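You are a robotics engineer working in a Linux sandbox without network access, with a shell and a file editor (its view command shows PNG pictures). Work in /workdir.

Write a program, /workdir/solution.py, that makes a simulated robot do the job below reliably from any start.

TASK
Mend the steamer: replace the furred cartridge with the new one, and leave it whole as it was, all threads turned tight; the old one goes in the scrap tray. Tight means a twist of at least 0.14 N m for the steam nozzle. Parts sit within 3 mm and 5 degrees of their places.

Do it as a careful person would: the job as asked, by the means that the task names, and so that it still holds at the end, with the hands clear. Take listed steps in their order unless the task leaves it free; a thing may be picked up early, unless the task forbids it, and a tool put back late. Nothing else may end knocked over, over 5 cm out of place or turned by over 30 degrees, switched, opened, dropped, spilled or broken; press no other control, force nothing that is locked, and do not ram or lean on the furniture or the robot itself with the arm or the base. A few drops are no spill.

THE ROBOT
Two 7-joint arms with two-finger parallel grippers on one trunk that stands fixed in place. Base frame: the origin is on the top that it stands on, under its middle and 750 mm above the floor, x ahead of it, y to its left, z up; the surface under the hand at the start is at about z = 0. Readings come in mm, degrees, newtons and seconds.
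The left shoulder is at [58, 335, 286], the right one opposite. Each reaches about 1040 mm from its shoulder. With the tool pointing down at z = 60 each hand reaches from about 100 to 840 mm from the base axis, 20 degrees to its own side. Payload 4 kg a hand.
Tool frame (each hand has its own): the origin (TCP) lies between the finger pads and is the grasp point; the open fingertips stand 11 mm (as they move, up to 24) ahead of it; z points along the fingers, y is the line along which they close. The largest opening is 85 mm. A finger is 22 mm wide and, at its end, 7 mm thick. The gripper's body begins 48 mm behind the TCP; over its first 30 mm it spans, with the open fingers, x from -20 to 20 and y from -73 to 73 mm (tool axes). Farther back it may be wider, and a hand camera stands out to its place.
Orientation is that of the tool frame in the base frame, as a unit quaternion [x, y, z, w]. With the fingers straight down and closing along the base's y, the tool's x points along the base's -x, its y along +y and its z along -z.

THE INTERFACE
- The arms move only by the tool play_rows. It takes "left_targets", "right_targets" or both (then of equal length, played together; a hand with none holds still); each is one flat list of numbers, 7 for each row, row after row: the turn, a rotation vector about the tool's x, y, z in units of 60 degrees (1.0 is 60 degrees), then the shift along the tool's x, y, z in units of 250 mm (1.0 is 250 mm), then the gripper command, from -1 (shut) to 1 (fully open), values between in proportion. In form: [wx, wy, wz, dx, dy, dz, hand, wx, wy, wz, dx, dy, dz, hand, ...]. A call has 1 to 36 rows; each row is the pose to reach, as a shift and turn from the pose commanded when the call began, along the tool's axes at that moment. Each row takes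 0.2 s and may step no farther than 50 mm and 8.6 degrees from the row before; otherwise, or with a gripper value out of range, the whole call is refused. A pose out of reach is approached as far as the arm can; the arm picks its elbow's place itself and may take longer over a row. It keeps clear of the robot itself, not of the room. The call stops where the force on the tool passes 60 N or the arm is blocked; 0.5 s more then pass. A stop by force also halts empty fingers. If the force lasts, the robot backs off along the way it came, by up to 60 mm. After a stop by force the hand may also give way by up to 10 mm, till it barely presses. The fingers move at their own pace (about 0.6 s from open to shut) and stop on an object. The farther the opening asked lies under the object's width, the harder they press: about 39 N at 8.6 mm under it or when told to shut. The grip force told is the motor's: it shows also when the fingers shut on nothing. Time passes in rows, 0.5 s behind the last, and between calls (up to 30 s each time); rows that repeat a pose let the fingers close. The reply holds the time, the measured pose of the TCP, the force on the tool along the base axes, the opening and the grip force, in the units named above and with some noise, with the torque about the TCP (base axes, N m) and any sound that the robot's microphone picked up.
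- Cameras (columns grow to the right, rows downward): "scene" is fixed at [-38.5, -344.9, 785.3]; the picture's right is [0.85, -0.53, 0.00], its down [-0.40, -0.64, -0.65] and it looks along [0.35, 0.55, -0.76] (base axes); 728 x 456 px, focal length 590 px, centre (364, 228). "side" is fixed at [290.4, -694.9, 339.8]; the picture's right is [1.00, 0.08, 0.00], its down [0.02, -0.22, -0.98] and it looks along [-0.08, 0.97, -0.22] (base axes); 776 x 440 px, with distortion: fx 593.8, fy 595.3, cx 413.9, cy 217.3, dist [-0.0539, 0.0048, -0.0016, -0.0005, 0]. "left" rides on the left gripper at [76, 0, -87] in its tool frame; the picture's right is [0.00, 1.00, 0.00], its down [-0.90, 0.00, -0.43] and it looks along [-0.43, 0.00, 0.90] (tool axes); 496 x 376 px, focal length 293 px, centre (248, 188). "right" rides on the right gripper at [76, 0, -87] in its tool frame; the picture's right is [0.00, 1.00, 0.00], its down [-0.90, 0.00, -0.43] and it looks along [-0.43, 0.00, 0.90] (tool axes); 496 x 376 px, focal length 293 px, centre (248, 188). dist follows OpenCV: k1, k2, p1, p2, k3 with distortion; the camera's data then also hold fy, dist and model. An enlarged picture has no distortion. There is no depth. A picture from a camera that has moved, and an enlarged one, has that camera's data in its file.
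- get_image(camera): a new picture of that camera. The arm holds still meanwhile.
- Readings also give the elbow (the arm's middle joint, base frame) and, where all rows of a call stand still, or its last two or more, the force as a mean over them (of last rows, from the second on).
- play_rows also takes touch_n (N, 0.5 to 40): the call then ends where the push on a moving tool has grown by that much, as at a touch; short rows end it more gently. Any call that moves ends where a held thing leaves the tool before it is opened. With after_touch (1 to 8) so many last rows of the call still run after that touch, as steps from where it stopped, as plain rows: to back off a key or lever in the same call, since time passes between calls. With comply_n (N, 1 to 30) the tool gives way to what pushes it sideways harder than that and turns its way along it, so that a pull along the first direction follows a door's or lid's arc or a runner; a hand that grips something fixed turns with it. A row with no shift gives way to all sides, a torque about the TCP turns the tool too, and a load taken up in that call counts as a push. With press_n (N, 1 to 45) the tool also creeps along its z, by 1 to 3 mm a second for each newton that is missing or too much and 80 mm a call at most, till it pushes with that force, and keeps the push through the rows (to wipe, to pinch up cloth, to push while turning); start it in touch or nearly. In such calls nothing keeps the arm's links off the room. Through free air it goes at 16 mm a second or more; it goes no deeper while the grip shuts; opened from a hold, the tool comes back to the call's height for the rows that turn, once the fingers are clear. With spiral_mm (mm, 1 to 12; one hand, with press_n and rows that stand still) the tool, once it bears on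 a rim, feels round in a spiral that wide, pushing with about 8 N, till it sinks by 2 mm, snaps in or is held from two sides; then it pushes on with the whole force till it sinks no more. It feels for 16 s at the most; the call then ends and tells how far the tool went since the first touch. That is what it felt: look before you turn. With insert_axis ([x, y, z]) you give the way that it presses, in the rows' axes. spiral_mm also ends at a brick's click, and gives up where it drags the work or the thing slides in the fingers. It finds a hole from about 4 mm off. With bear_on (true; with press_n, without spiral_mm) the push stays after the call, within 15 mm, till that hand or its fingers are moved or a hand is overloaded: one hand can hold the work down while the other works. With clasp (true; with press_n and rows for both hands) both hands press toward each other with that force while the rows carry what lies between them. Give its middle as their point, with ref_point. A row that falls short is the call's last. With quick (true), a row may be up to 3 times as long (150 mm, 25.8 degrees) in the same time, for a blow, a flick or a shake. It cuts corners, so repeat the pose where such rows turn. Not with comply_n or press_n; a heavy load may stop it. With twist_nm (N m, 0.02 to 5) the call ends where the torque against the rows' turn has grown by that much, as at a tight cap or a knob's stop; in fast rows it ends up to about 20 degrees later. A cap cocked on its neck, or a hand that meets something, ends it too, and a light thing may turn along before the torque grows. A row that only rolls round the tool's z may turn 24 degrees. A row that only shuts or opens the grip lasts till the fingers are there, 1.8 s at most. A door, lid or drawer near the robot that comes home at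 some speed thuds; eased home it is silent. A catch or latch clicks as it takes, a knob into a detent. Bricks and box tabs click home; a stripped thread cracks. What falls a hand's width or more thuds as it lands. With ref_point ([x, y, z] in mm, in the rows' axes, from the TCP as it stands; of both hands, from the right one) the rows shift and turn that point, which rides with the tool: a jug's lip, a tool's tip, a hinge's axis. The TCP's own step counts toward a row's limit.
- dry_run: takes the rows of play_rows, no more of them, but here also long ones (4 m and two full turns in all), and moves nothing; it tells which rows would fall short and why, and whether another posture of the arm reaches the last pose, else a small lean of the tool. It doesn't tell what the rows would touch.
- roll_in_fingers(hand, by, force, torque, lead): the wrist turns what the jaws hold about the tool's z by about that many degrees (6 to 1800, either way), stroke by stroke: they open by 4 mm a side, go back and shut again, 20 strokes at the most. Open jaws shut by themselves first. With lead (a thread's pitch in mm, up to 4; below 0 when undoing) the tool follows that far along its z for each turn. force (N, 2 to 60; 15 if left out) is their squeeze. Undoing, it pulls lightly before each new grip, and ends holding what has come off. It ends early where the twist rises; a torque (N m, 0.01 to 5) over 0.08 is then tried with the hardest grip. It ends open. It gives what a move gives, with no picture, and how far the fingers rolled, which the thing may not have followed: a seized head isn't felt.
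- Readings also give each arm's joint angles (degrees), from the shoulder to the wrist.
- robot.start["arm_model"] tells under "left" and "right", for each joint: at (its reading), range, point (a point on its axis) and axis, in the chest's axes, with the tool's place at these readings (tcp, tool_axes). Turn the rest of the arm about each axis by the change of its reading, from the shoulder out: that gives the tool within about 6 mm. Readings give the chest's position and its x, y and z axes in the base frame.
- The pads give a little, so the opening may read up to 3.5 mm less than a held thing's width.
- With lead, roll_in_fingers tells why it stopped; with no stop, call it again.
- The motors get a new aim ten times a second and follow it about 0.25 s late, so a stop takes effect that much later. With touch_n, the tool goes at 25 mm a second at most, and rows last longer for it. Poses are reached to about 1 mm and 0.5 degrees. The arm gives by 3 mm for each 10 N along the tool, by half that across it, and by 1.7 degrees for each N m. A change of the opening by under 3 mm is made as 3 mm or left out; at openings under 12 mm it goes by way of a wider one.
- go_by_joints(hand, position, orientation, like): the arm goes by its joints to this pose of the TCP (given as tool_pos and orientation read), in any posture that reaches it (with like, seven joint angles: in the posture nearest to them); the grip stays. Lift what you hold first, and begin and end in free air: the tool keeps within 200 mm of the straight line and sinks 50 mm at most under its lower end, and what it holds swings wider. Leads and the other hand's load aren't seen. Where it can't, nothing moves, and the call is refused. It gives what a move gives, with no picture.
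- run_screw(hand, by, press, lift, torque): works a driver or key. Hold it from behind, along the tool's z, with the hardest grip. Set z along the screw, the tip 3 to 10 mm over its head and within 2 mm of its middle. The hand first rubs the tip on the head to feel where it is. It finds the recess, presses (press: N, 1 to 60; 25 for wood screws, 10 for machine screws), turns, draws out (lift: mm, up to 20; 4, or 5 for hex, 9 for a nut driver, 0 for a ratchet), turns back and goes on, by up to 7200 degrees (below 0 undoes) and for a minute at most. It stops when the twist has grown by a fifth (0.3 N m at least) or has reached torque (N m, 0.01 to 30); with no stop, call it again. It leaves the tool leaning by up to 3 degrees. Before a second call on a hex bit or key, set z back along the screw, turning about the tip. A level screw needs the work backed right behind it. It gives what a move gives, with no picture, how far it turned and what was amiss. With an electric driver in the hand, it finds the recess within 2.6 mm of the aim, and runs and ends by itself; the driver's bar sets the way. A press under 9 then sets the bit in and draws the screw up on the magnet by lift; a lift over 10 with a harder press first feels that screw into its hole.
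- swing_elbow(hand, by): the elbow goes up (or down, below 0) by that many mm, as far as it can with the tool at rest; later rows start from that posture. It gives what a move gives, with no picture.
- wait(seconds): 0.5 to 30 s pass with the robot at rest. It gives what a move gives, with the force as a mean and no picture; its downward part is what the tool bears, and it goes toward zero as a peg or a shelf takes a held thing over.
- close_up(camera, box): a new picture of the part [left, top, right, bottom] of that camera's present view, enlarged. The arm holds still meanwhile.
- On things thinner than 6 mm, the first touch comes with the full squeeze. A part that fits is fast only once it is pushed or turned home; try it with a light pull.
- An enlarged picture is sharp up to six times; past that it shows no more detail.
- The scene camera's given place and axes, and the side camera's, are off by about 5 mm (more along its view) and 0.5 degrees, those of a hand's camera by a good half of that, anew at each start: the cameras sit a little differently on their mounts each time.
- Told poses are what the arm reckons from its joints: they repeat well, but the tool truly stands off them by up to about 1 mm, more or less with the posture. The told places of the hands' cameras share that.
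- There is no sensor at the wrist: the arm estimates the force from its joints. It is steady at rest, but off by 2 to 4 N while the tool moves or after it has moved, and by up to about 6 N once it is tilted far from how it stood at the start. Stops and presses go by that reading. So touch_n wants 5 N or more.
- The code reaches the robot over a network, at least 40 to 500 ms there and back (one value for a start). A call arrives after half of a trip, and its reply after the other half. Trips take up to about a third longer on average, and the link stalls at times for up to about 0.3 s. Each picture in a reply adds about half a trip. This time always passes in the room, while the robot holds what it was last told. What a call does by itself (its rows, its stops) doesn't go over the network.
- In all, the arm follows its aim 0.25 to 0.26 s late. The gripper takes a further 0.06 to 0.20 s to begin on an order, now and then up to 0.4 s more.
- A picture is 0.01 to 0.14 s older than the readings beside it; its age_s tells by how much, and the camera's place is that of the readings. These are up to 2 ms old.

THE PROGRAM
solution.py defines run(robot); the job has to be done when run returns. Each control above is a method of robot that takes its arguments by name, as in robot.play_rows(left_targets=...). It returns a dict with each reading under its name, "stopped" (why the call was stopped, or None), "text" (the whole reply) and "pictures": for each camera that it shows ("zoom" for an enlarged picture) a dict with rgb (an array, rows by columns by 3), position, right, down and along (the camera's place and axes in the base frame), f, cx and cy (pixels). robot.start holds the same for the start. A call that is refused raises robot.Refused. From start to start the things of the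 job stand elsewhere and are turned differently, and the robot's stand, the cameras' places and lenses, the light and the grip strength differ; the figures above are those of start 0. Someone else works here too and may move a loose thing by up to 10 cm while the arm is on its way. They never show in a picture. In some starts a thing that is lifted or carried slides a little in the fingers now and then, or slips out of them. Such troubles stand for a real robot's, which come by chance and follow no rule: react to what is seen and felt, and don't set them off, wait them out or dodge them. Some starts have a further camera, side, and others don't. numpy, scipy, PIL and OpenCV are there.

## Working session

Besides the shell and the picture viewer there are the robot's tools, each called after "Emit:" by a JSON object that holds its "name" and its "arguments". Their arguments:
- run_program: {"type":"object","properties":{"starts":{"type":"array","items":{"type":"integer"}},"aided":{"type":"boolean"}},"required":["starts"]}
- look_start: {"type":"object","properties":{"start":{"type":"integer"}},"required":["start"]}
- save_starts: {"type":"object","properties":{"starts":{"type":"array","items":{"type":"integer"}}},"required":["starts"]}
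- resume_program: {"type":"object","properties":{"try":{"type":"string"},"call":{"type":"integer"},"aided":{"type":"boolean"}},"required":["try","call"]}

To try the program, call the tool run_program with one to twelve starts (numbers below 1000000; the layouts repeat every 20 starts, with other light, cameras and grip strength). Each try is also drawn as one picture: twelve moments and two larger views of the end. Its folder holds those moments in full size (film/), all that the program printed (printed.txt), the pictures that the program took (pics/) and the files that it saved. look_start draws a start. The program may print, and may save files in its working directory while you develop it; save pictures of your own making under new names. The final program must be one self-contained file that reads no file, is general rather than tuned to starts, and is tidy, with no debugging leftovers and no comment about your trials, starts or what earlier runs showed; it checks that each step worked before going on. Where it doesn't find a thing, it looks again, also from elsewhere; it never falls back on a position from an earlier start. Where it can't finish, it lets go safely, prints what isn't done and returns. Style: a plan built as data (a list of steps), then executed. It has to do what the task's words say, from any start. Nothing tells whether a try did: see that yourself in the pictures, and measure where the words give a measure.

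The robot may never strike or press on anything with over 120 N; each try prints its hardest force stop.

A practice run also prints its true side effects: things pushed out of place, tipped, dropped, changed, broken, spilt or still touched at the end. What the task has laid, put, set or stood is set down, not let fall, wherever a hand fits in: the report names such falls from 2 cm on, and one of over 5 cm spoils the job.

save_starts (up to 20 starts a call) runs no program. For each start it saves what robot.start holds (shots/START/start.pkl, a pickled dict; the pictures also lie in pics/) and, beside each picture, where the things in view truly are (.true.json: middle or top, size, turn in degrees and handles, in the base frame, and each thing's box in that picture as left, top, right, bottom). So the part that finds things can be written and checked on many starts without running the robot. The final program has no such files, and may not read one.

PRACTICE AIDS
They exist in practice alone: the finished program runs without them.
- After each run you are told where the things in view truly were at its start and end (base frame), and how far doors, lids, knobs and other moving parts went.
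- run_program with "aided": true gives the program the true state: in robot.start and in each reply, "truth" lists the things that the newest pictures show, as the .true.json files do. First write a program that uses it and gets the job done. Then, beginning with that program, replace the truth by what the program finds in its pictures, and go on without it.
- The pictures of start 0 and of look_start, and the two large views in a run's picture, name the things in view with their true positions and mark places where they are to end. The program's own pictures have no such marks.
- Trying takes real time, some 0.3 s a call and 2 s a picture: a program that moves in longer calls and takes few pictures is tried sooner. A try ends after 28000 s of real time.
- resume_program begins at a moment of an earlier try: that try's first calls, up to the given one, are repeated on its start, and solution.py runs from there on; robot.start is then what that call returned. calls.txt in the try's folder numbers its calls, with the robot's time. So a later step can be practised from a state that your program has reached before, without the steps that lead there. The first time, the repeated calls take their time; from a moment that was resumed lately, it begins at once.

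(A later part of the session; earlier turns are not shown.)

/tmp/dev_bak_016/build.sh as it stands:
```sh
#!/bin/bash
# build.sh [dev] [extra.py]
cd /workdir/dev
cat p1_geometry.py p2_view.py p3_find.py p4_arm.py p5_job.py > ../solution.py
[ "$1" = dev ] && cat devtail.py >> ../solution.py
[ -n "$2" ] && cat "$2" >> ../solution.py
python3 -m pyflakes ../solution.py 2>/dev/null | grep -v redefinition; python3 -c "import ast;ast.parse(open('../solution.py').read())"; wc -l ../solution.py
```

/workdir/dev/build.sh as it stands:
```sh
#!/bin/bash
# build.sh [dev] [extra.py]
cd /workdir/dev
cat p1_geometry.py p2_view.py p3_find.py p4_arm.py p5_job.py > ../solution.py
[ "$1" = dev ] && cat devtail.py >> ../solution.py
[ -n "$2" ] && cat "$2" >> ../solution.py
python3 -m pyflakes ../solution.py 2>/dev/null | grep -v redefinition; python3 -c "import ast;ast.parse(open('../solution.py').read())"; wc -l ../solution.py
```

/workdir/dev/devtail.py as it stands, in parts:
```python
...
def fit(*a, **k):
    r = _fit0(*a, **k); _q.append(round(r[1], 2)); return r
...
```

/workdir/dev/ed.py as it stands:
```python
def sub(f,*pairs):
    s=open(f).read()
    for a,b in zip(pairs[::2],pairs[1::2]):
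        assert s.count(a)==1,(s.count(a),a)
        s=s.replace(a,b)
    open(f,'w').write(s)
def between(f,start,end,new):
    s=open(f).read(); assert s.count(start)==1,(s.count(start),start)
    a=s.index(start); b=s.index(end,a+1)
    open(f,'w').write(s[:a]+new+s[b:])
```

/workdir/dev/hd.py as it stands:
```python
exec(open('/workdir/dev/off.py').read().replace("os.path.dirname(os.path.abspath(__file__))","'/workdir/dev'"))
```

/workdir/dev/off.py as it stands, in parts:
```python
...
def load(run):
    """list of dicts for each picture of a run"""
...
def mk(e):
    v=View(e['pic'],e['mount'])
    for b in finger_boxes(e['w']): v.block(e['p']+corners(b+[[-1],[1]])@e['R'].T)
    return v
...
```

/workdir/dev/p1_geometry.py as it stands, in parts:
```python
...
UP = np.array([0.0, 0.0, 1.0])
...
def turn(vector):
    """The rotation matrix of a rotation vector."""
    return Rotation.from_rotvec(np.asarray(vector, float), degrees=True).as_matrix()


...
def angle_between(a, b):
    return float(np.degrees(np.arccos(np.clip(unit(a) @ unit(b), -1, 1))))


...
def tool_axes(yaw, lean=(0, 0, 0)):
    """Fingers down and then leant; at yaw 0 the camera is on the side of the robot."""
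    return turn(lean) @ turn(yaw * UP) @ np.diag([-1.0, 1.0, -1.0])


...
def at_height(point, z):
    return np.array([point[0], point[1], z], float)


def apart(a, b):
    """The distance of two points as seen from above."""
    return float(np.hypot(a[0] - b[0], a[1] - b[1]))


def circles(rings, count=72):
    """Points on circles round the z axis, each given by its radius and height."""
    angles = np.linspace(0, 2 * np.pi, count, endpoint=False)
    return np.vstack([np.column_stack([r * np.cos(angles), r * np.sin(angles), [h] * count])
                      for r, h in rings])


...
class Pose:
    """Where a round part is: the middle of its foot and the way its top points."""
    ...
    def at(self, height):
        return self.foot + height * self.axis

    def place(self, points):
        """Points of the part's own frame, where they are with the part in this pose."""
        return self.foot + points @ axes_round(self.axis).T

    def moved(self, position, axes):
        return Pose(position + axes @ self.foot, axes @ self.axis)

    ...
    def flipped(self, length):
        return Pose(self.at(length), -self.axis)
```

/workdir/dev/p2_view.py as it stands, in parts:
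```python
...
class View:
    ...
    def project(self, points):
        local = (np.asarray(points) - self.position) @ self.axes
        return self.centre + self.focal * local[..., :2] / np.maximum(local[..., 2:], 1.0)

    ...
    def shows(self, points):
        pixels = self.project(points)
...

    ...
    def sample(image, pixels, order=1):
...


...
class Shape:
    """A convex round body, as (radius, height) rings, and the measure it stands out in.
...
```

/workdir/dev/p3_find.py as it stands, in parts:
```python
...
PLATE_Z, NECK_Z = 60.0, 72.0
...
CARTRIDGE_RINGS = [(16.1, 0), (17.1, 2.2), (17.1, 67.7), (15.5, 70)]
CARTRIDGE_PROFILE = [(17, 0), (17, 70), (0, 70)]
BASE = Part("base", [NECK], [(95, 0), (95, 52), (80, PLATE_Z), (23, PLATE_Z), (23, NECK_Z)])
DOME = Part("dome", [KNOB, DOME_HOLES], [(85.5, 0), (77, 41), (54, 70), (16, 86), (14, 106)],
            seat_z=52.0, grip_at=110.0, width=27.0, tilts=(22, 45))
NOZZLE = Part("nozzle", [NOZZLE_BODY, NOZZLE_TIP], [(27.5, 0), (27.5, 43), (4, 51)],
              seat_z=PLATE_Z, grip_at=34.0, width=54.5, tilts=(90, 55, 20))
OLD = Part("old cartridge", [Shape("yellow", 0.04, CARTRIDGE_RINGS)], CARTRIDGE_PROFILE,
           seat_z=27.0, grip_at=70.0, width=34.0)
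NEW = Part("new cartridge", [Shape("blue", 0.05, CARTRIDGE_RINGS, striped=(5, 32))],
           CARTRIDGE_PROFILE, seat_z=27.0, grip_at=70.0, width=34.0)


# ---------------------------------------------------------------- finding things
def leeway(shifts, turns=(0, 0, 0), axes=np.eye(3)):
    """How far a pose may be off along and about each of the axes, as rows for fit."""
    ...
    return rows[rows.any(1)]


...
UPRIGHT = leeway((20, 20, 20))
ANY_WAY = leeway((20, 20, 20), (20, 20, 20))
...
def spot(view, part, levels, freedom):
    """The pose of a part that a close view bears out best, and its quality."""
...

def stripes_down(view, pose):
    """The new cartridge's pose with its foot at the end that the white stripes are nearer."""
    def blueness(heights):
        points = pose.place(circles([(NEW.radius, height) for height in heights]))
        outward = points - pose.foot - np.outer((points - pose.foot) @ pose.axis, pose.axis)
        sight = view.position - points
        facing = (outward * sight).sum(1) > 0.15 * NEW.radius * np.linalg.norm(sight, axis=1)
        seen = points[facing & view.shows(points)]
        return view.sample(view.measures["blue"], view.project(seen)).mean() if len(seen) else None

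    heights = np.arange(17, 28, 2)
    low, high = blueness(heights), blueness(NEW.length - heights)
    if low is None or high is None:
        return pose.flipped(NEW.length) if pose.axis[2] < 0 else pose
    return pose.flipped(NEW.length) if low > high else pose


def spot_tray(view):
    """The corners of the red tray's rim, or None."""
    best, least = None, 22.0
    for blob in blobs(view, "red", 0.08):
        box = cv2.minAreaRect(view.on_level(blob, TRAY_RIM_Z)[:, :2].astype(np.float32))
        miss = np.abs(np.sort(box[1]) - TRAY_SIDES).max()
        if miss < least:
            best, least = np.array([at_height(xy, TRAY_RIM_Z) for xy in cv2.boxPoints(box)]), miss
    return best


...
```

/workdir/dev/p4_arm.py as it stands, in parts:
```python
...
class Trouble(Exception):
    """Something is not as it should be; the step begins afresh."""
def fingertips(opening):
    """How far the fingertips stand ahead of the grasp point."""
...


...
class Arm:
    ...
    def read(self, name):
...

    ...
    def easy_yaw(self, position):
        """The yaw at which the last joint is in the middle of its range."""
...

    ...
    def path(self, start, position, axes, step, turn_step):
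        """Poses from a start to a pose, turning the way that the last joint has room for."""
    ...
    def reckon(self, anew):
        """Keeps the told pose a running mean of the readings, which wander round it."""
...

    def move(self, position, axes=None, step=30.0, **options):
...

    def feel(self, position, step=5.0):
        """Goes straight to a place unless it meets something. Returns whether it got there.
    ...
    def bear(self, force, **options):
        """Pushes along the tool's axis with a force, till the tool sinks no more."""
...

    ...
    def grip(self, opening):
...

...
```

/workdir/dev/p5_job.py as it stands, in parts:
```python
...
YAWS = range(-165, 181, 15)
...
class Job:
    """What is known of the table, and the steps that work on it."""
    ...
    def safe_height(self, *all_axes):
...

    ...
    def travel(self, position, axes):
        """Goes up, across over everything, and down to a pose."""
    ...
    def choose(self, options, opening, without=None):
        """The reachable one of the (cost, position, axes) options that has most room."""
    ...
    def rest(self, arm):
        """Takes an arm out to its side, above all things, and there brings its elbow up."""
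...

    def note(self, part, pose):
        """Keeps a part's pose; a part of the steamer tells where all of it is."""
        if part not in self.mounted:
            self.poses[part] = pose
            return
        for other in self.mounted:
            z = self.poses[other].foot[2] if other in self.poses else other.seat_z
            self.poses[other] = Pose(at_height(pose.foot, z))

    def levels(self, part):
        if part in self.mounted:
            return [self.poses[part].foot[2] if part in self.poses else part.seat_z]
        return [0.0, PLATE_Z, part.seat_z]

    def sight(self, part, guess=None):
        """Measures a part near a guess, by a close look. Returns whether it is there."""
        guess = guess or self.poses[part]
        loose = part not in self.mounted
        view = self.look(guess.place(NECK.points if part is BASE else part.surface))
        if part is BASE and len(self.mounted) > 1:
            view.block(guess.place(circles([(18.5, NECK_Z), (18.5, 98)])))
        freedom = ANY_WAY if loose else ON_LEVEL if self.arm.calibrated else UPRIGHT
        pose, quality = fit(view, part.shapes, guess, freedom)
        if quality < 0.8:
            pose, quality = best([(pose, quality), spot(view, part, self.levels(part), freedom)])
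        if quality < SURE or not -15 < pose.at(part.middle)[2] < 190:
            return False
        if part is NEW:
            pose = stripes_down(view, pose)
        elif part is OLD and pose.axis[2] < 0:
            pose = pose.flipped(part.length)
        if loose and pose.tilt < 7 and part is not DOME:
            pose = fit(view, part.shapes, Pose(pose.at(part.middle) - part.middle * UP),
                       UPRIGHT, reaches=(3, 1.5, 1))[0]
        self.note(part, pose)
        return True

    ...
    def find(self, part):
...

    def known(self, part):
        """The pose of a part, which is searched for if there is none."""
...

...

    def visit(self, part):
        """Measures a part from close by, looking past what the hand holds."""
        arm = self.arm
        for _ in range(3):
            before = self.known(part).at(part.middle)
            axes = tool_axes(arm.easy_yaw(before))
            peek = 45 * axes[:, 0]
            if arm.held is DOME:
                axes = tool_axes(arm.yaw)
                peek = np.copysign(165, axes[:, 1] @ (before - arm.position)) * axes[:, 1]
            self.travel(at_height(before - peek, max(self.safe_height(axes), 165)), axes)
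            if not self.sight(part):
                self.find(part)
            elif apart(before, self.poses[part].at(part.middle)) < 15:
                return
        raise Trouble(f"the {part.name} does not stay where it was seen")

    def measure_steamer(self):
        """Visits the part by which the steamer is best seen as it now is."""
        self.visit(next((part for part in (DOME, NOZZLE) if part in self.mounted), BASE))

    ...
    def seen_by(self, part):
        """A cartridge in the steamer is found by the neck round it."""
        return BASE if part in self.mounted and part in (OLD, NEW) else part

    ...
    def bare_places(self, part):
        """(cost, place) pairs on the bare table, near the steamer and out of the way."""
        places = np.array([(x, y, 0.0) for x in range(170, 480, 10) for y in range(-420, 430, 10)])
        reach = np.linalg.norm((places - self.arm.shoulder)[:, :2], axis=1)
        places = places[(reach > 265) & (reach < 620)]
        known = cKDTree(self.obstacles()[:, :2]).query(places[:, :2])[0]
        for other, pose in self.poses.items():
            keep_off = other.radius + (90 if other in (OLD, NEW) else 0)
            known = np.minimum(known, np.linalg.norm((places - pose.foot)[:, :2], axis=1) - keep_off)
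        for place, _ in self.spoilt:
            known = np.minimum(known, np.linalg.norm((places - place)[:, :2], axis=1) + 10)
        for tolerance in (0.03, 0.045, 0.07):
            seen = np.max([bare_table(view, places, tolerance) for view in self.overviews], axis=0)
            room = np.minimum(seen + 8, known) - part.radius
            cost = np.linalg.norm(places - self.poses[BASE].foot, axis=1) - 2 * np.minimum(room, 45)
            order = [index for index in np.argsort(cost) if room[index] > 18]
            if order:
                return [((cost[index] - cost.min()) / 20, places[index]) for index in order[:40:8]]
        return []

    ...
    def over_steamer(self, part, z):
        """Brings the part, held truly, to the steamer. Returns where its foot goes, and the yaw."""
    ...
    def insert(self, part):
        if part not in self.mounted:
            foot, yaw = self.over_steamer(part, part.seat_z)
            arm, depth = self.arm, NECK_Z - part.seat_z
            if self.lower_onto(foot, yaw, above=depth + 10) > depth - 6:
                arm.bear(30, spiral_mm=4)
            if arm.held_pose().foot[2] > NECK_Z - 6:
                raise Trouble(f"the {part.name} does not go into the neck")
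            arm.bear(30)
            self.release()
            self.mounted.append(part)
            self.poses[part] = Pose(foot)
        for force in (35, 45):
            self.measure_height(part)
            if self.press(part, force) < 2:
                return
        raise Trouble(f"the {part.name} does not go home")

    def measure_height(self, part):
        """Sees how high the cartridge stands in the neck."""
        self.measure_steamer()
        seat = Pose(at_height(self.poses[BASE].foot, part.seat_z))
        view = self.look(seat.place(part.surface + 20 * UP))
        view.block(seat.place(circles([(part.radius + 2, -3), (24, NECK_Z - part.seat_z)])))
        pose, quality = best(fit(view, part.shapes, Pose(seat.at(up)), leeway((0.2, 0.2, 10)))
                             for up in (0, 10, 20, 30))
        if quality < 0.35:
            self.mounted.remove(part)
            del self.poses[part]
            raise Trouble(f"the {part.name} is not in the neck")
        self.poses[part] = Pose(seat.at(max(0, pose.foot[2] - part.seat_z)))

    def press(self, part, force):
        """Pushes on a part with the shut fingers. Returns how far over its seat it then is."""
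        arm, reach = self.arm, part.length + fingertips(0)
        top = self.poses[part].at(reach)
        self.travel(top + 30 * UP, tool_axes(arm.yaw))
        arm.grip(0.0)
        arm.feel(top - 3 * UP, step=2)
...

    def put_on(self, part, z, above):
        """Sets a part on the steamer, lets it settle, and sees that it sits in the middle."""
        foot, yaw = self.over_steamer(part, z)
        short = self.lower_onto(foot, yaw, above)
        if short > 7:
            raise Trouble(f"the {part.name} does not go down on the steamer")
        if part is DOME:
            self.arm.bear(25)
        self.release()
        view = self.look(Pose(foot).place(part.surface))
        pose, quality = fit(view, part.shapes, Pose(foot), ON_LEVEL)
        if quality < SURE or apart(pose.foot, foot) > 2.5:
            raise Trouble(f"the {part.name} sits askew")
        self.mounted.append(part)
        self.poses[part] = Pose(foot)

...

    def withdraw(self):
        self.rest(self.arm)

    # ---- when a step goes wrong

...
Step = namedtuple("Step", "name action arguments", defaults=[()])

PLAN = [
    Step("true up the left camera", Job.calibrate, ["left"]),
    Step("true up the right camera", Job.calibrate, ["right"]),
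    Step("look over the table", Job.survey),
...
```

View /tmp/a.png

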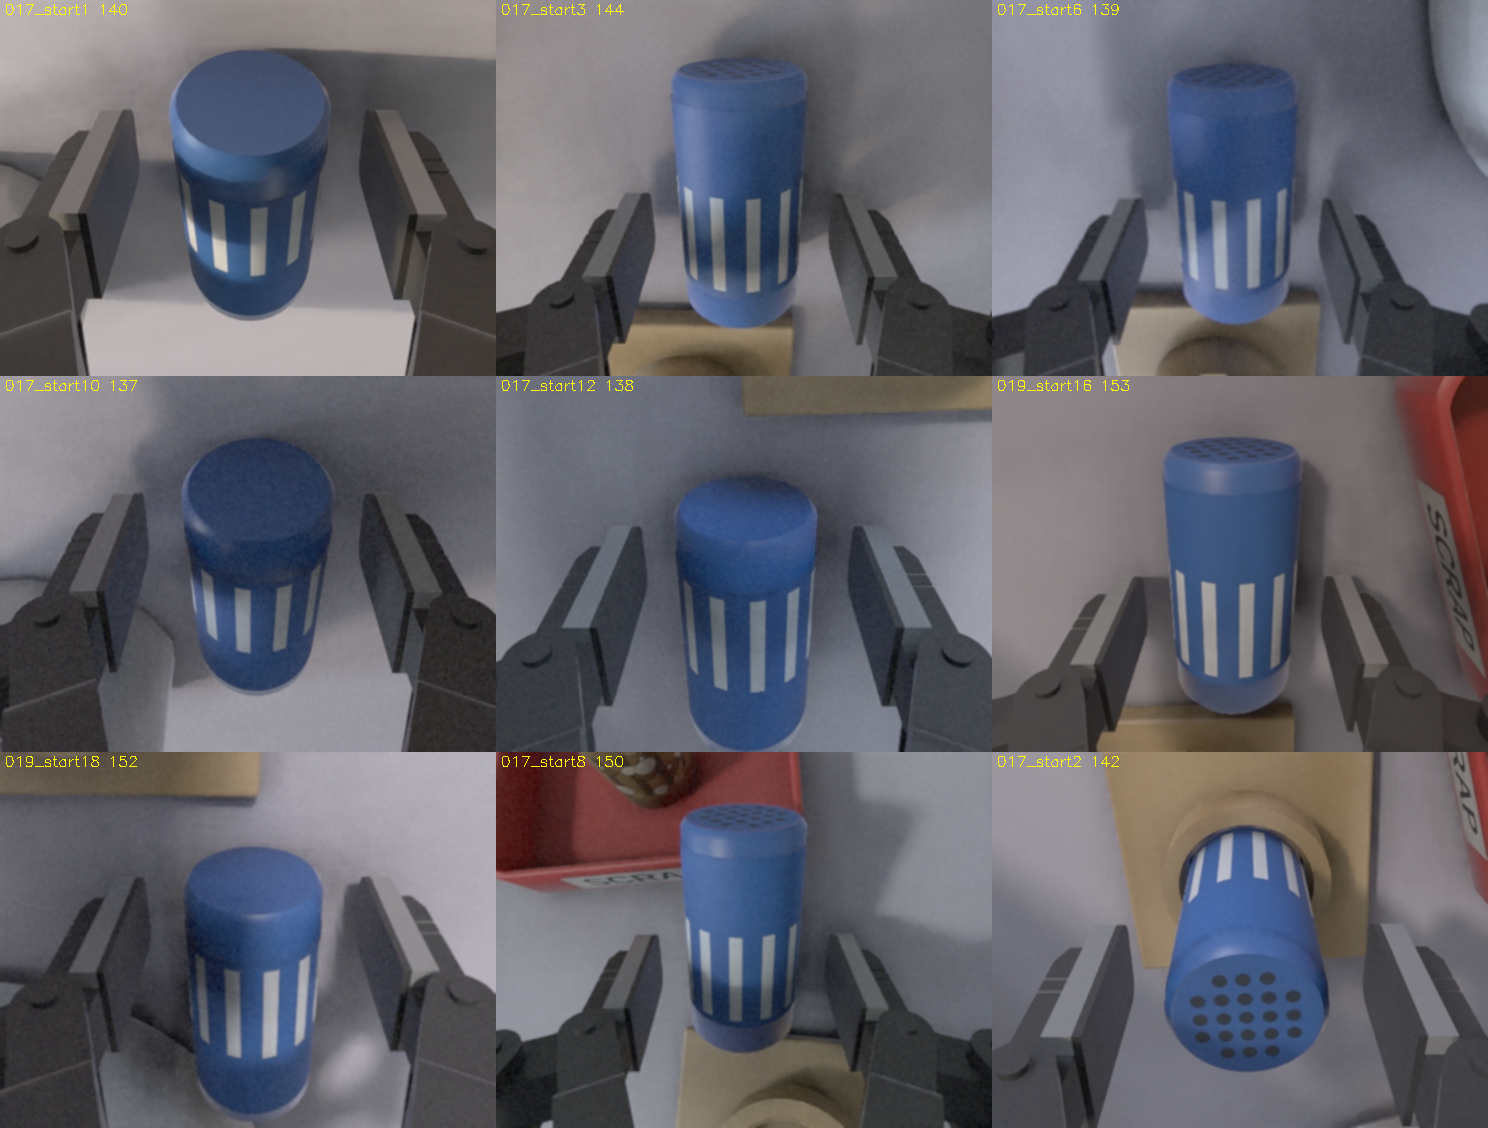

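```bash
cd /workdir && cat > dev/t37.py <<'E'
exec(open('/workdir/dev/hd.py').read())
# dataset of close sightings of the new cartridge, not held
data=[]
for d in sorted(glob.glob('/workdir/runs/01[679]_start*')):
    run=d.split('/')[-1]
    if not os.path.exists(d+'/rec.pkl'): continue
    seen={}
    for e in load(run):
        t=e['truth'].get('new cartridge')
        if not e['where'].endswith('sight') or not t or t['centre'][2]>70 or not e['zoom']: continue
        c=np.array(t['centre'],float); v=mk(e)
        if not v.shows(c[None])[0] or np.linalg.norm(v.project(c)-v.size/2)>100 or np.linalg.norm(v.position-c)>330: continue
        if run<'017' and 'calib' in e['where']: continue
        kind='lying' if t['tilt']>20 else 'neck' if c[2]>55 else 'stand' if c[2]>39 else 'table'
        key=(kind,int(angle_between(v.position-c,UP)//5))
        seen[key]=seen.get(key,0)+1
        if seen[key]>2: continue
        if kind=='lying':
            p,q=spot(v,NEW,[0.0],ANY_WAY)
            if q<0.6: continue
            p=stripes_down(v,p); axis=p.axis
        else: axis=UP
        data.append((kind,e,c,axis,t['tilt'],run))
pickle.dump(data,open('/tmp/new_sights.pkl','wb'))
from collections import Counter
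print(Counter(d[0] for d in data))
E
time python dev/t37.py
```

```text
Counter({'neck': 170, 'table': 83, 'stand': 39, 'lying': 32})
real	0m8.355s
user	0m7.053s
sys	0m1.435s
```

```bash
cd /workdir && cat > dev/t38.py <<'E'
exec(open('/workdir/dev/hd.py').read())
data=pickle.load(open('/tmp/new_sights.pkl','rb'))
class Far(Shape):
    lim=45; cap=14
    def match(self,view,pose,reach):
        keep=self.striped
        a=angle_between(view.position-pose.at(35),pose.axis)
        if a<self.lim: self.striped=(-5,keep[1])
        m=Shape.match(self,view,pose,reach); self.striped=keep
        return m
S0=NEW.shapes; S1=[Far("blue",0.05,CARTRIDGE_RINGS,striped=(5,32))]; S2=[Far("blue",0.05,CARTRIDGE_RINGS,striped=(5,42))]
rng=np.random.default_rng(0)
res={}
def up(p,h): return Pose(p.at(h)-h*UP)
for k,(kind,e,c,axis,tilt,run) in enumerate(data):
    if kind=='lying' or (kind=='neck' and k%3): continue
    v=mk(e); g=Pose(c-35*axis+rng.normal(0,1.5,3),axis)
    out={}
    p,q=fit(v,S0,g,ANY_WAY)
    out['A cur']=fit(v,S0,up(p,35),UPRIGHT,reaches=(3,1.5,1)) if p.tilt<7 else (p,q)
    out['B any']=(p,q)
    out['C top']=(up(p,60),q)
    out['U direct']=fit(v,S0,g,UPRIGHT)
    out['F any']=fit(v,S1,g,ANY_WAY)
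    out['F up']=fit(v,S1,g,UPRIGHT)
    out['F2 any']=fit(v,S2,g,ANY_WAY)
    out['F2 up']=fit(v,S2,g,UPRIGHT)
    for n,(p,q) in out.items():
        d=p.at(60)-(c+25*UP)
        res.setdefault((kind,n),[]).append((np.hypot(*d[:2]),d[2],p.tilt,q))
for (kind,n),r in sorted(res.items()):
    r=np.array(r); P=lambda x:' '.join('%5.1f'%a for a in np.percentile(x,[50,90,100]))
    print(f"{kind:6}{n:9} xy {P(r[:,0])} | dz mean {r[:,1].mean():5.1f} abs {P(abs(r[:,1]))} | tilt {P(r[:,2])} | q {np.percentile(r[:,3],[0,10,50])}")
E
time python dev/t38.py
```

```text
neck  A cur     xy   1.1   3.2  50.9 | dz mean   3.3 abs   0.8   2.5  45.7 | tilt   0.0  13.6  35.1 | q [0.   0.   0.71]
neck  B any     xy   1.1   4.5  50.9 | dz mean   3.5 abs   0.9   4.4  45.7 | tilt   4.2  13.6  35.1 | q [0.   0.   0.71]
neck  C top     xy   1.1   4.5  50.9 | dz mean   3.5 abs   0.9   4.4  45.7 | tilt   0.0   0.0   0.0 | q [0.   0.   0.71]
neck  F any     xy   1.0   2.3  12.4 | dz mean   0.8 abs   0.6   2.2  15.5 | tilt   3.6   5.7  31.3 | q [0.   0.   0.96]
neck  F up      xy   1.1   2.3  15.4 | dz mean   0.7 abs   0.7   2.1  11.0 | tilt   0.0   0.0   0.0 | q [0.   0.   0.92]
neck  F2 any    xy   1.1   2.2  20.5 | dz mean   1.0 abs   0.6   2.2  25.6 | tilt   2.0   4.9  30.8 | q [0.   0.   0.94]
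neck  F2 up     xy   1.1   2.1  20.0 | dz mean   0.7 abs   0.7   2.3  15.6 | tilt   0.0   0.0   0.0 | q [0.   0.   0.96]
neck  U direct  xy   1.1   9.9  15.0 | dz mean  -1.9 abs   0.8  13.9  29.7 | tilt   0.0   0.0   0.0 | q [0.   0.   0.64]
stand A cur     xy   0.9   2.2   3.9 | dz mean   0.1 abs   0.4   2.4   9.7 | tilt   0.0   0.0   0.0 | q [0.71 0.8  0.95]
stand B any     xy   0.8   1.6   2.1 | dz mean   0.5 abs   0.6   1.3   1.8 | tilt   1.0   3.8   4.7 | q [0.82 0.91 0.95]
stand C top     xy   0.8   1.6   2.1 | dz mean   0.5 abs   0.6   1.3   1.8 | tilt   0.0   0.0   0.0 | q [0.82 0.91 0.95]
stand F any     xy   0.7   1.6   2.0 | dz mean   0.6 abs   0.6   1.5   1.7 | tilt   0.8   2.7   6.3 | q [0.87 0.98 1.  ]
stand F up      xy   0.7   1.6   2.0 | dz mean   0.6 abs   0.6   1.5   1.9 | tilt   0.0   0.0   0.0 | q [0.87 0.98 1.  ]
stand F2 any    xy   0.7   1.5   2.0 | dz mean   0.5 abs   0.6   1.4   1.6 | tilt   1.1   3.1   4.3 | q [0.67 0.83 1.  ]
stand F2 up     xy   0.7   1.5   2.1 | dz mean   0.5 abs   0.6   1.4   1.7 | tilt   0.0   0.0   0.0 | q [0.67 0.8  1.  ]
stand U direct  xy   0.9   2.4   4.7 | dz mean   0.1 abs   0.4   3.1   9.8 | tilt   0.0   0.0   0.0 | q [0.59 0.78 0.95]
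table A cur     xy   0.9   2.2   6.9 | dz mean  -0.8 abs   0.3   4.0   7.3 | tilt   0.0   0.0   7.4 | q [0.66 0.74 0.93]
table B any     xy   0.9   1.5   5.1 | dz mean   0.4 abs   0.6   1.4   5.9 | tilt   1.0   4.4   7.4 | q [0.66 0.9  0.94]
table C top     xy   0.9   1.5   5.1 | dz mean   0.4 abs   0.6   1.4   5.9 | tilt   0.0   0.0   0.0 | q [0.66 0.9  0.94]
table F any     xy   0.9   1.4   4.8 | dz mean   0.3 abs   0.5   1.3   5.8 | tilt   0.8   1.8   5.2 | q [0.57 0.96 1.  ]
table F up      xy   0.9   1.4   4.1 | dz mean   0.4 abs   0.7   1.3   5.7 | tilt   0.0   0.0   0.0 | q [0.59 0.95 1.  ]
table F2 any    xy   0.8   1.4   4.8 | dz mean   0.3 abs   0.5   1.2   3.7 | tilt   0.9   4.1  24.2 | q [0.37 0.94 1.  ]
table F2 up     xy   0.9   1.4   4.1 | dz mean   0.3 abs   0.6   1.3   5.7 | tilt   0.0   0.0   0.0 | q [0.53 0.96 1.  ]
table U direct  xy   1.1   4.7  10.8 | dz mean  -1.7 abs   0.5   6.4  15.8 | tilt   0.0   0.0   0.0 | q [0.46 0.64 0.92]
real	0m16.587s
user	0m16.692s
sys	0m0.096s
```

```bash
cd /workdir && cat dev/t32.py; grep -h "HOLD new" runs/019_*/log.txt | wc -l
```

```text
from off import *
import re,multiprocessing as mp
RINGS=[[(16.2, 0), (17.2, 2.2), (17.2, 67.7), (15.6, 70)],[(16.0, 0), (17.0, 2.2), (17.0, 67.7), (15.4, 70)],[(16.0, 0), (16.85, 1.5), (16.85, 68.5), (15.8, 70)],[(16.2, 0), (17.0, 1), (17.0, 69), (16, 70)],[(15.6, 0), (17.0, 2.2), (17.0, 67.7), (15.0, 70)]]
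def one(run):
    L=open(f'../runs/{run}/log.txt').read()
    ALL=load(run)
    E=[e for e in ALL if 'measure_hold' in e['where']]
    H=[l for l in L.split('\n') if 'HOLD' in l]
    out=[]
    for e,l in zip(E,H):
        name=re.search(r'HOLD (\D+) \d',l).group(1)
        if 'cartridge' not in name: continue
        new='new' in name
        a=[np.array(x.split(),float) for x in re.findall(r'\[([^\]]*)\]',l)[:4]]
        v=mk(e); t=e['truth']['new cartridge' if new else 'furred cartridge']; pose=Pose(a[2],a[3]).moved(e['p'],e['R']); res=[]
        pose=Pose(np.array(t['centre'])-35*pose.axis,pose.axis)
        for r in RINGS:
            p,q=fit(v,[Shape('blue',.05,r,(5,32)) if new else Shape('yellow',.04,r)],pose,leeway((5,1,5),(1,6,1),e['R']))
            res.append([*(e['R'].T@(p.at(35)-t['centre'])),min(p.tilt,180-p.tilt)-min(t['tilt'],180-t['tilt']),q])
        out.append((name+(' across' if angle_between(a[1],-UP)>45 else ' top'),np.array(res)))
    for e in ALL:
        if 'insert' in e['where'] and e['where'].endswith('sight') and ('line_up' in e['where'] or 'grasp' in e['where']):
            t=e['truth']['new cartridge']; v=mk(e); res=[]
            if t['tilt']: continue
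            for r in RINGS:
                p,q=fit(v,[Shape('blue',.05,r,(5,32))],Pose(np.array(t['centre'])-35*UP),UPRIGHT)
                res.append([*(e['R'].T@(p.at(35)-t['centre'])),0,q])
            out.append(('sight '+e['where'].split('>')[-2],np.array(res)))
    return out
R=sum(mp.Pool(2).map(one,[os.path.basename(d) for d in sorted(glob.glob('../runs/017_*'))]),[])
for name in sorted({r[0] for r in R}):
    A=np.array([r[1] for r in R if r[0]==name]); print(name,len(A))
    for k in range(len(RINGS)): print('   ',k,'med',np.median(A[:,k],0),'sd',A[:,k].std(0)[:4],'max',np.abs(A[:,k,:4]).max(0),'minq',A[:,k,4].min().round(2))
195
```

```bash
cd /workdir && cat > dev/t39.py <<'E'
exec(open('/workdir/dev/hd.py').read())
import re,multiprocessing as mp
class Far(Shape):
    def match(self,view,pose,reach):
        keep=self.striped
        a=angle_between(view.position-pose.at(35),pose.axis)
        if a<45: self.striped=(-5,keep[1])
        m=Shape.match(self,view,pose,reach); self.striped=keep
        return m
V={'cur':NEW.shapes,'far':[Far("blue",0.05,CARTRIDGE_RINGS,striped=(5,32))]}
def mh(view,shapes,pose,P,R):
        found, quality = fit(view, shapes, pose, leeway((0.1, 1, 5), (0.2,) * 3, R))
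        for slide, slant in itertools.product((0, 8, 16), (0, 8, -8, 18, -18)):
            if quality < 0.85:
                rotation = turn(slant * R[:, 1])
                start = pose.moved(P - rotation @ P, rotation)
                start.foot += slide * R[:, 2]
                other = fit(view, shapes, start, leeway((5, 1, 5), (1, 6, 1), R))
                if other[1] > quality + 0.1:
                    found, quality = other
        return found,quality
def one(run):
    L=open(f'/workdir/runs/{run}/log.txt').read()
    E=[e for e in load(run) if 'measure_hold' in e['where']]
    H=[l for l in L.split('\n') if 'HOLD' in l]
    out=[]
    for e,l in list(zip(E,H))[::2]:
        if 'HOLD new' not in l: continue
        t=e['truth']['new cartridge']
        if t['tilt']>1: continue
        v=mk(e); c=np.array(t['centre'],float); true=Pose(c-35*UP); R,P=e['R'],e['p']
        if angle_between(R[:,2],-UP)>2: continue
        for cname,(slant,slide,dx) in dict(exact=(0,0,0),slid=(0,-6,0),t5=(5,0,0),tm5=(-5,0,0),t12=(12,-3,0),tm12=(-12,-3,0),x3=(0,0,3),xm3=(0,0,-3)).items():
            rot=turn(slant*R[:,1]); pr=true.moved(P-rot@P,rot); pr.foot+=slide*R[:,2]+dx*R[:,0]
            for n,s in V.items():
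                p,q=mh(v,s,pr,P,R); d=R.T@(p.foot-true.foot)
                out.append((cname,n,abs(d[0]),abs(d[2]),p.tilt,q))
    return out
R=sum(mp.Pool(2).map(one,[os.path.basename(d) for d in sorted(glob.glob('/workdir/runs/019_*'))]),[])
for key in sorted({r[:2] for r in R}):
    A=np.array([r[2:] for r in R if r[:2]==key]); P=lambda x:' '.join('%5.1f'%a for a in np.percentile(x,[50,90,100]))
    print(f"{key[0]:6}{key[1]:4}",len(A),'foot x',P(A[:,0]),'| z',P(A[:,1]),'| tilt',P(A[:,2]),'| q',np.percentile(A[:,3],[0,50]))
E
time python dev/t39.py
```

```text
exact cur  43 foot x   0.2   2.8   4.8 | z   0.6   1.2   2.9 | tilt   0.3   3.7   4.9 | q [0.92 0.98]
exact far  43 foot x   0.0   2.8  10.6 | z   0.7   2.1   5.0 | tilt   0.0   2.3  14.0 | q [0.7  0.83]
slid  cur  43 foot x   0.2   2.5   5.1 | z   0.7   1.2   1.6 | tilt   0.3   4.8   5.8 | q [0.91 0.98]
slid  far  43 foot x   0.0   4.5  11.0 | z   0.7   1.5   6.8 | tilt   0.0   4.9  15.7 | q [0.7  0.83]
t12   cur  43 foot x   0.9   3.6   4.9 | z   0.5   1.9   2.9 | tilt   0.7   5.0   6.3 | q [0.9  0.98]
t12   far  43 foot x   1.2   3.4  13.1 | z   0.9   2.6   4.3 | tilt   2.4   5.3  12.0 | q [0.63 0.83]
t5    cur  43 foot x   0.9   3.2   4.8 | z   0.5   1.4   2.2 | tilt   0.7   4.7   5.6 | q [0.91 1.  ]
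t5    far  43 foot x   0.7   6.1   9.4 | z   0.6   2.5   3.9 | tilt   1.6   7.1  12.0 | q [0.7  0.83]
tm12  cur  43 foot x   0.8   3.5   5.1 | z   0.5   1.3   2.5 | tilt   0.6   4.9   6.1 | q [0.91 1.  ]
tm12  far  43 foot x  14.2  14.7  16.0 | z   1.2   6.7  13.3 | tilt  12.0  15.6  24.5 | q [0.73 0.81]
tm5   cur  43 foot x   0.8   3.8   6.0 | z   0.5   1.3   2.5 | tilt   0.7   4.8   6.0 | q [0.87 1.  ]
tm5   far  43 foot x   6.1   6.2  11.3 | z   0.7   2.3   7.6 | tilt   5.0   5.0  16.6 | q [0.73 0.83]
x3    cur  43 foot x   0.8   3.2   4.9 | z   0.5   1.3   2.3 | tilt   0.7   4.8   5.5 | q [0.86 1.  ]
x3    far  43 foot x   3.0   9.1  14.1 | z   1.4   4.6   6.1 | tilt   1.1  13.0  15.9 | q [0.7  0.83]
xm3   cur  43 foot x   0.9   3.1   3.9 | z   0.7   2.6   4.2 | tilt   0.6   2.1   6.1 | q [0.9 1. ]
xm3   far  43 foot x   3.0   3.0   3.0 | z   2.4   3.6   4.3 | tilt   0.0   0.0   1.5 | q [0.7  0.83]
real	0m56.974s
user	1m47.131s
sys	0m0.562s
```

```bash
cd /workdir/dev && cp -r /workdir/dev /tmp/dev_bak_019 && cat > /tmp/e1.py <<'E'
import sys; sys.path.insert(0,'/workdir/dev')
from ed import *
between('p3_find.py','def stripes_down','def spot_tray','''def stripes_down(view, pose):
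    """The new cartridge's pose, turned over if the white stripes show nearer to its top."""
    def blueness(heights):
        points = pose.place(circles([(NEW.radius, height) for height in heights]))
        outward = points - pose.foot - np.outer((points - pose.foot) @ pose.axis, pose.axis)
        sight = view.position - points
        facing = (outward * sight).sum(1) > 0.15 * NEW.radius * np.linalg.norm(sight, axis=1)
        seen = view.project(points[facing & view.shows(points)])
        return view.sample(view.measures["blue"], seen).mean() if len(seen) > 30 else np.nan

    heights = np.arange(17, 28, 2)
    wrong = blueness(heights) > blueness(NEW.length - heights) + 0.015
    return pose.flipped(NEW.length) if wrong else pose


''')
between('p5_job.py','    def note(self','    def levels','''    def note(self, part, pose):
        """Keeps a part's pose; a part of the steamer tells where all of it is."""
        if part in self.mounted:
            for other in self.mounted:
                z = self.poses[other].foot[2] if other in self.poses else other.seat_z
                self.poses[other] = Pose(at_height(pose.foot, z))
        elif (part in CARTRIDGES and pose.tilt < 25 and pose.foot[2] < NECK_Z - 6
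              and apart(pose.at(part.length), self.poses[BASE].foot) < 9):
            self.mounted.append(part)
            self.poses[part] = Pose(at_height(self.poses[BASE].foot, pose.foot[2]))
        else:
            self.poses[part] = pose

''')
sub('p5_job.py','''        if part is NEW:
            pose = stripes_down(view, pose)
        elif part is OLD and pose.axis[2] < 0:
            pose = pose.flipped(part.length)
        if loose and pose.tilt < 7 and part is not DOME:
            pose = fit(view, part.shapes, Pose(pose.at(part.middle) - part.middle * UP),
                       UPRIGHT, reaches=(3, 1.5, 1))[0]
''','''        if part in CARTRIDGES and pose.axis @ (guess.axis if part is NEW else UP) < 0:
            pose = pose.flipped(part.length)
        if part is NEW:
            pose = stripes_down(view, pose)
        if pose.tilt < 9 and part is not DOME:
            pose = Pose(pose.at(0.85 * part.length) - 0.85 * part.length * UP)
''',
'(90 if other in (OLD, NEW) else 0)','(90 if other in CARTRIDGES else 0)',
'part in self.mounted and part in (OLD, NEW) else part','part in self.mounted and part in CARTRIDGES else part',
'''        if part not in self.mounted:
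            foot, yaw = self.over_steamer(part, part.seat_z)
            arm, depth''','''        if part is not self.arm.held:
            self.known(part)
        if part not in self.mounted:
            foot, yaw = self.over_steamer(part, part.seat_z)
            arm, depth''',
'''    def withdraw(self):
        self.rest(self.arm)
''','''    def withdraw(self):
        self.rest(self.arm)
        self.rest(self.idle)
''',
'''PLAN = [
''','''PLAN = [
    Step("take the arms out to the sides", Job.withdraw),
''')
between('p5_job.py','    def visit(self','    def measure_steamer','''    def viewpoints(self, place):
        """The (cost, position, axes) from which the camera sees a place past what is held."""
        arm, height = self.arm, max(self.safe_height(), 165)
        yaw = arm.yaw if arm.held is DOME else arm.easy_yaw(place)
        asides = {None: [(0, 0)], DOME: [(0, 165), (0, -165)]}.get(arm.held, [(45, 0)])
        for off, aside in itertools.product(YAWS, asides):
            axes = tool_axes(yaw + off)
            position = at_height(place - axes[:, :2] @ aside, height)
            yield abs(off) / 15 + apart(position, arm.position) / 200, position, axes

    def visit(self, part):
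        """Measures a part from close by."""
        for _ in range(3):
            before = self.known(part).at(part.middle)
            viewpoint = self.choose(self.viewpoints(before), self.arm.opening)
            if viewpoint:
                self.travel(*viewpoint)
            if not self.sight(part):
                self.find(part)
            elif apart(before, self.poses[part].at(part.middle)) < 15:
                return
        raise Trouble(f"the {part.name} does not stay where it was seen")

''')
between('p5_job.py','''        for force in (35, 45):
            self.measure_height(part)''','    def put_on','''        for force in (35, 45):
            self.measure_steamer()
            proud = self.press(part, force)
            if proud < -5:
                self.mounted.remove(part)
                del self.poses[part]
                raise Trouble(f"the {part.name} is not in the neck")
            if proud < 2:
                return
        raise Trouble(f"the {part.name} does not go home")

    def press(self, part, force):
        """Pushes on a part with the shut fingers. Returns how far over its seat it then is."""
        arm, reach = self.arm, part.length + fingertips(0)
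        top = at_height(self.poses[part].foot, part.seat_z + reach)
        self.travel(top + 45 * UP, tool_axes(arm.yaw))
        arm.grip(0.0)
        if not arm.feel(top - 12 * UP, step=2):
            arm.bear(force)
        proud = arm.position[2] - top[2]
        arm.move(top + 45 * UP, step=10)
        arm.grip(part.width + 22)
        arm.reckon(anew=True)
        return proud

''')
sub('p3_find.py','''           CARTRIDGE_PROFILE, seat_z=27.0, grip_at=70.0, width=34.0)
''','''           CARTRIDGE_PROFILE, seat_z=27.0, grip_at=70.0, width=34.0)
CARTRIDGES = (OLD, NEW)
''')
E
python /tmp/e1.py && ./build.sh dev && cat > t40.py <<'E'
exec(open('/workdir/dev/hd.py').read())
res={}
for d in sorted(glob.glob('/workdir/runs/01[79]_start*')):
  run=d.split('/')[-1]
  for e in load(run):
    if not e['where'].endswith('sight'): continue
    for part,name,h,st in [(NOZZLE,'steam nozzle',26,'screw_on'),(NOZZLE,'steam nozzle',26,'set_aside'),(OLD,'furred cartridge',35,'scrap')]:
        t=e['truth'].get(name)
        if not t or not e['where'].startswith(st) or t['tilt']>1 or t['centre'][2]>45: continue
        c=np.array(t['centre'],float); v=mk(e)
        if np.linalg.norm(v.project(c)-v.size/2)>100: continue
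        p,q=fit(v,part.shapes,Pose(c-h*UP+[1,1,1]),ANY_WAY); L=.85*part.length
        a=fit(v,part.shapes,Pose(p.at(part.middle)-part.middle*UP),UPRIGHT,reaches=(3,1.5,1))[0]
        b=Pose(p.at(L)-L*UP)
        res.setdefault((name,st),[]).append([apart(a.foot,c),a.at(h)[2]-c[2],apart(b.foot,c),b.at(h)[2]-c[2],p.tilt,q])
for k,r in res.items():
    r=np.array(r); print(k,len(r),'mean',r.mean(0),'max',abs(r).max(0),r[:,-1].min())
E
python t40.py
```

```text
1527 ../solution.py
('steam nozzle', 'set_aside') 22 mean [ 0.86 -0.23  0.94  0.08  0.5   0.98] max [1.8  0.95 1.92 1.13 0.77 1.  ] 0.913888888888889
('furred cartridge', 'scrap') 22 mean [0.99 0.83 1.15 1.63 0.93 0.94] max [2.28 3.65 2.25 3.98 3.08 0.99] 0.7555555555555555
('steam nozzle', 'screw_on') 24 mean [ 1.21 -0.23  1.2  -0.11  0.43  0.95] max [1.83 1.68 1.94 1.95 1.01 1.  ] 0.8055555555555556
```

Emit:
{"name": "run_program", "arguments": {"starts": [11,9], "aided": true}}

```text
start 11: the program ran to its end; ended at 560 s after 312 calls; force stops 0; side effects: none; picture: runs/020_start11/film.png
truly, at the start (base frame, mm): cap steamer middle [268.0, -17.0, 36.0], turned -86.0 degrees; new cartridge middle [247.0, 246.0, 43.0], turned -82.0 degrees; steam dome middle [268.0, -17.0, 105.0], turned -86.0 degrees; scrap tray top [377.0, 283.0, 4.0], turned -76.0 degrees; box lid middle [263.0, 508.0, 100.0], turned -88.0 degrees; cap steamer leaflet middle [568.0, 9.0, 133.0], turned -92.0 degrees; scrap tray middle [377.0, 283.0, 15.0], turned -76.0 degrees; baseball cap middle [294.0, 505.0, 74.0], its own corners [[165.0, 584.0, 38.0], [165.0, 441.0, 27.0], [373.0, 430.0, 60.0], [370.0, 566.0, 82.0]], 71% lying open; storage box middle [263.0, 508.0, 50.0], turned -88.0 degrees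; baseball cap middle [272.0, 514.0, 49.0], its own corners [[123.0, 580.0, 15.0], [133.0, 430.0, 13.0], [343.0, 438.0, 15.0], [400.0, 607.0, 62.0]], 68% lying open; cartridge board middle [247.0, 246.0, 12.0], turned -82.0 degrees; baseball cap middle [269.0, 514.0, 46.0], its own corners [[133.0, 586.0, 6.0], [139.0, 432.0, 6.0], [347.0, 453.0, 14.0], [348.0, 589.0, 16.0]], 70% lying open
truly, at the end (base frame, mm): cap steamer middle [267.0, -17.0, 36.0], turned -86.0 degrees; new cartridge middle [268.0, -16.0, 62.0], turned -96.0 degrees; steam dome middle [267.0, -17.0, 105.0], turned -90.0 degrees; furred cartridge middle [376.0, 282.0, 39.0], turned -75.0 degrees; scrap tray top [377.0, 283.0, 4.0], turned -76.0 degrees; box lid middle [263.0, 508.0, 100.0], turned -88.0 degrees; lid of the empty box middle [495.0, -665.0, 100.0], turned -92.0 degrees; baseball cap middle [294.0, 505.0, 74.0], its own corners [[165.0, 584.0, 38.0], [165.0, 441.0, 27.0], [373.0, 430.0, 60.0], [370.0, 566.0, 82.0]], 71% lying open; spray bottle trigger middle [587.0, -451.0, 225.0], turned to -0.0 degrees (shut 0.0, open 20.0); storage box middle [263.0, 508.0, 50.0], turned -88.0 degrees; lint roller roll middle [222.0, -607.0, 26.0], turned to 0.0 degrees (shut 0.0, open 360.0); baseball cap middle [272.0, 514.0, 49.0], its own corners [[123.0, 580.0, 15.0], [133.0, 430.0, 13.0], [343.0, 438.0, 15.0], [400.0, 607.0, 62.0]], 68% lying open; lint roller middle [215.0, -658.0, 26.0], turned 82.0 degrees; baseball cap middle [269.0, 514.0, 46.0], its own corners [[133.0, 586.0, 6.0], [139.0, 432.0, 6.0], [347.0, 453.0, 14.0], [348.0, 589.0, 16.0]], 70% lying open; empty storage box middle [495.0, -665.0, 50.0], turned -92.0 degrees; sponge middle [390.0, -485.0, 16.0]
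truly, parts that move: spray bottle trigger turns from 0 (shut) to 20 (open) degrees: -0 at the start, -0 to -0 on the way, -0 at the end; lint roller roll turns from 0 (shut) to 360 (open) degrees: 0 at the start, 0 to 0 on the way, 0 at the end
The steamer is mended.

start 9: the program ran to its end; ended at 277 s after 171 calls; force stops 0; side effects: none; picture: runs/020_start9/film.png
truly, at the start (base frame, mm): cap steamer middle [230.0, 21.0, 36.0], turned -131.0 degrees; new cartridge middle [184.0, 339.0, 43.0], turned 114.0 degrees; steam dome middle [230.0, 21.0, 105.0], turned -131.0 degrees; scrap tray top [356.0, 359.0, 4.0], turned -84.0 degrees; cap steamer leaflet middle [571.0, 150.0, 133.0], turned -86.0 degrees; scrap tray middle [356.0, 359.0, 15.0], turned -84.0 degrees; box lid middle [263.0, 608.0, 100.0], turned -88.0 degrees; cartridge board middle [225.0, 320.0, 12.0], turned -76.0 degrees; baseball cap middle [294.0, 605.0, 74.0], its own corners [[165.0, 684.0, 38.0], [165.0, 541.0, 27.0], [373.0, 530.0, 60.0], [370.0, 666.0, 82.0]], 71% lying open; storage box middle [263.0, 608.0, 50.0], turned -88.0 degrees; baseball cap middle [272.0, 614.0, 49.0], its own corners [[123.0, 680.0, 15.0], [133.0, 530.0, 13.0], [343.0, 538.0, 15.0], [400.0, 707.0, 62.0]], 68% lying open; baseball cap middle [269.0, 614.0, 46.0], its own corners [[133.0, 686.0, 6.0], [139.0, 532.0, 6.0], [347.0, 553.0, 14.0], [348.0, 689.0, 16.0]], 70% lying open
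truly, at the end (base frame, mm): cap steamer middle [230.0, 21.0, 36.0], turned -131.0 degrees; new cartridge middle [184.0, 339.0, 43.0], turned 114.0 degrees; steam nozzle middle [289.0, 190.0, 26.0], turned -153.0 degrees; steam dome middle [340.0, -190.0, 53.0], turned -131.0 degrees; furred cartridge middle [356.0, 358.0, 39.0], turned -65.0 degrees; scrap tray top [356.0, 359.0, 4.0], turned -84.0 degrees; box lid middle [263.0, 608.0, 100.0], turned -88.0 degrees; baseball cap middle [294.0, 605.0, 74.0], its own corners [[165.0, 684.0, 38.0], [165.0, 541.0, 27.0], [373.0, 530.0, 60.0], [370.0, 666.0, 82.0]], 71% lying open; lid of the empty box middle [495.0, -565.0, 100.0], turned -92.0 degrees; storage box middle [263.0, 608.0, 50.0], turned -88.0 degrees; baseball cap middle [272.0, 614.0, 49.0], its own corners [[123.0, 680.0, 15.0], [133.0, 530.0, 13.0], [343.0, 538.0, 15.0], [400.0, 707.0, 62.0]], 68% lying open; baseball cap middle [269.0, 614.0, 46.0], its own corners [[133.0, 686.0, 6.0], [139.0, 532.0, 6.0], [347.0, 553.0, 14.0], [348.0, 689.0, 16.0]], 70% lying open; lint roller middle [215.0, -558.0, 26.0], turned 82.0 degrees; empty storage box middle [495.0, -565.0, 50.0], turned -92.0 degrees; lint roller roll middle [222.0, -507.0, 26.0], turned to 0.0 degrees (shut 0.0, open 360.0); spray bottle trigger middle [587.0, -351.0, 225.0], turned to -0.0 degrees (shut 0.0, open 20.0)
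truly, parts that move: spray bottle trigger turns from 0 (shut) to 20 (open) degrees: -0 at the start, -0 to -0 on the way, -0 at the end; lint roller roll turns from 0 (shut) to 360 (open) degrees: 0 at the start, 0 to 0 on the way, 0 at the end
.py", line 3914, in _ureduce
    r = func(a, **kwargs)
    result = _quantile(arr,
                       quantiles=q,
    ...<2 lines>...
                       out=out,
                       weights=wgt)
    slices_having_nans = np.isnan(arr[-1, ...])
                                  ~~~^^^^^^^^^
IndexError: index -1 is out of bounds for axis 0 with size 0
```

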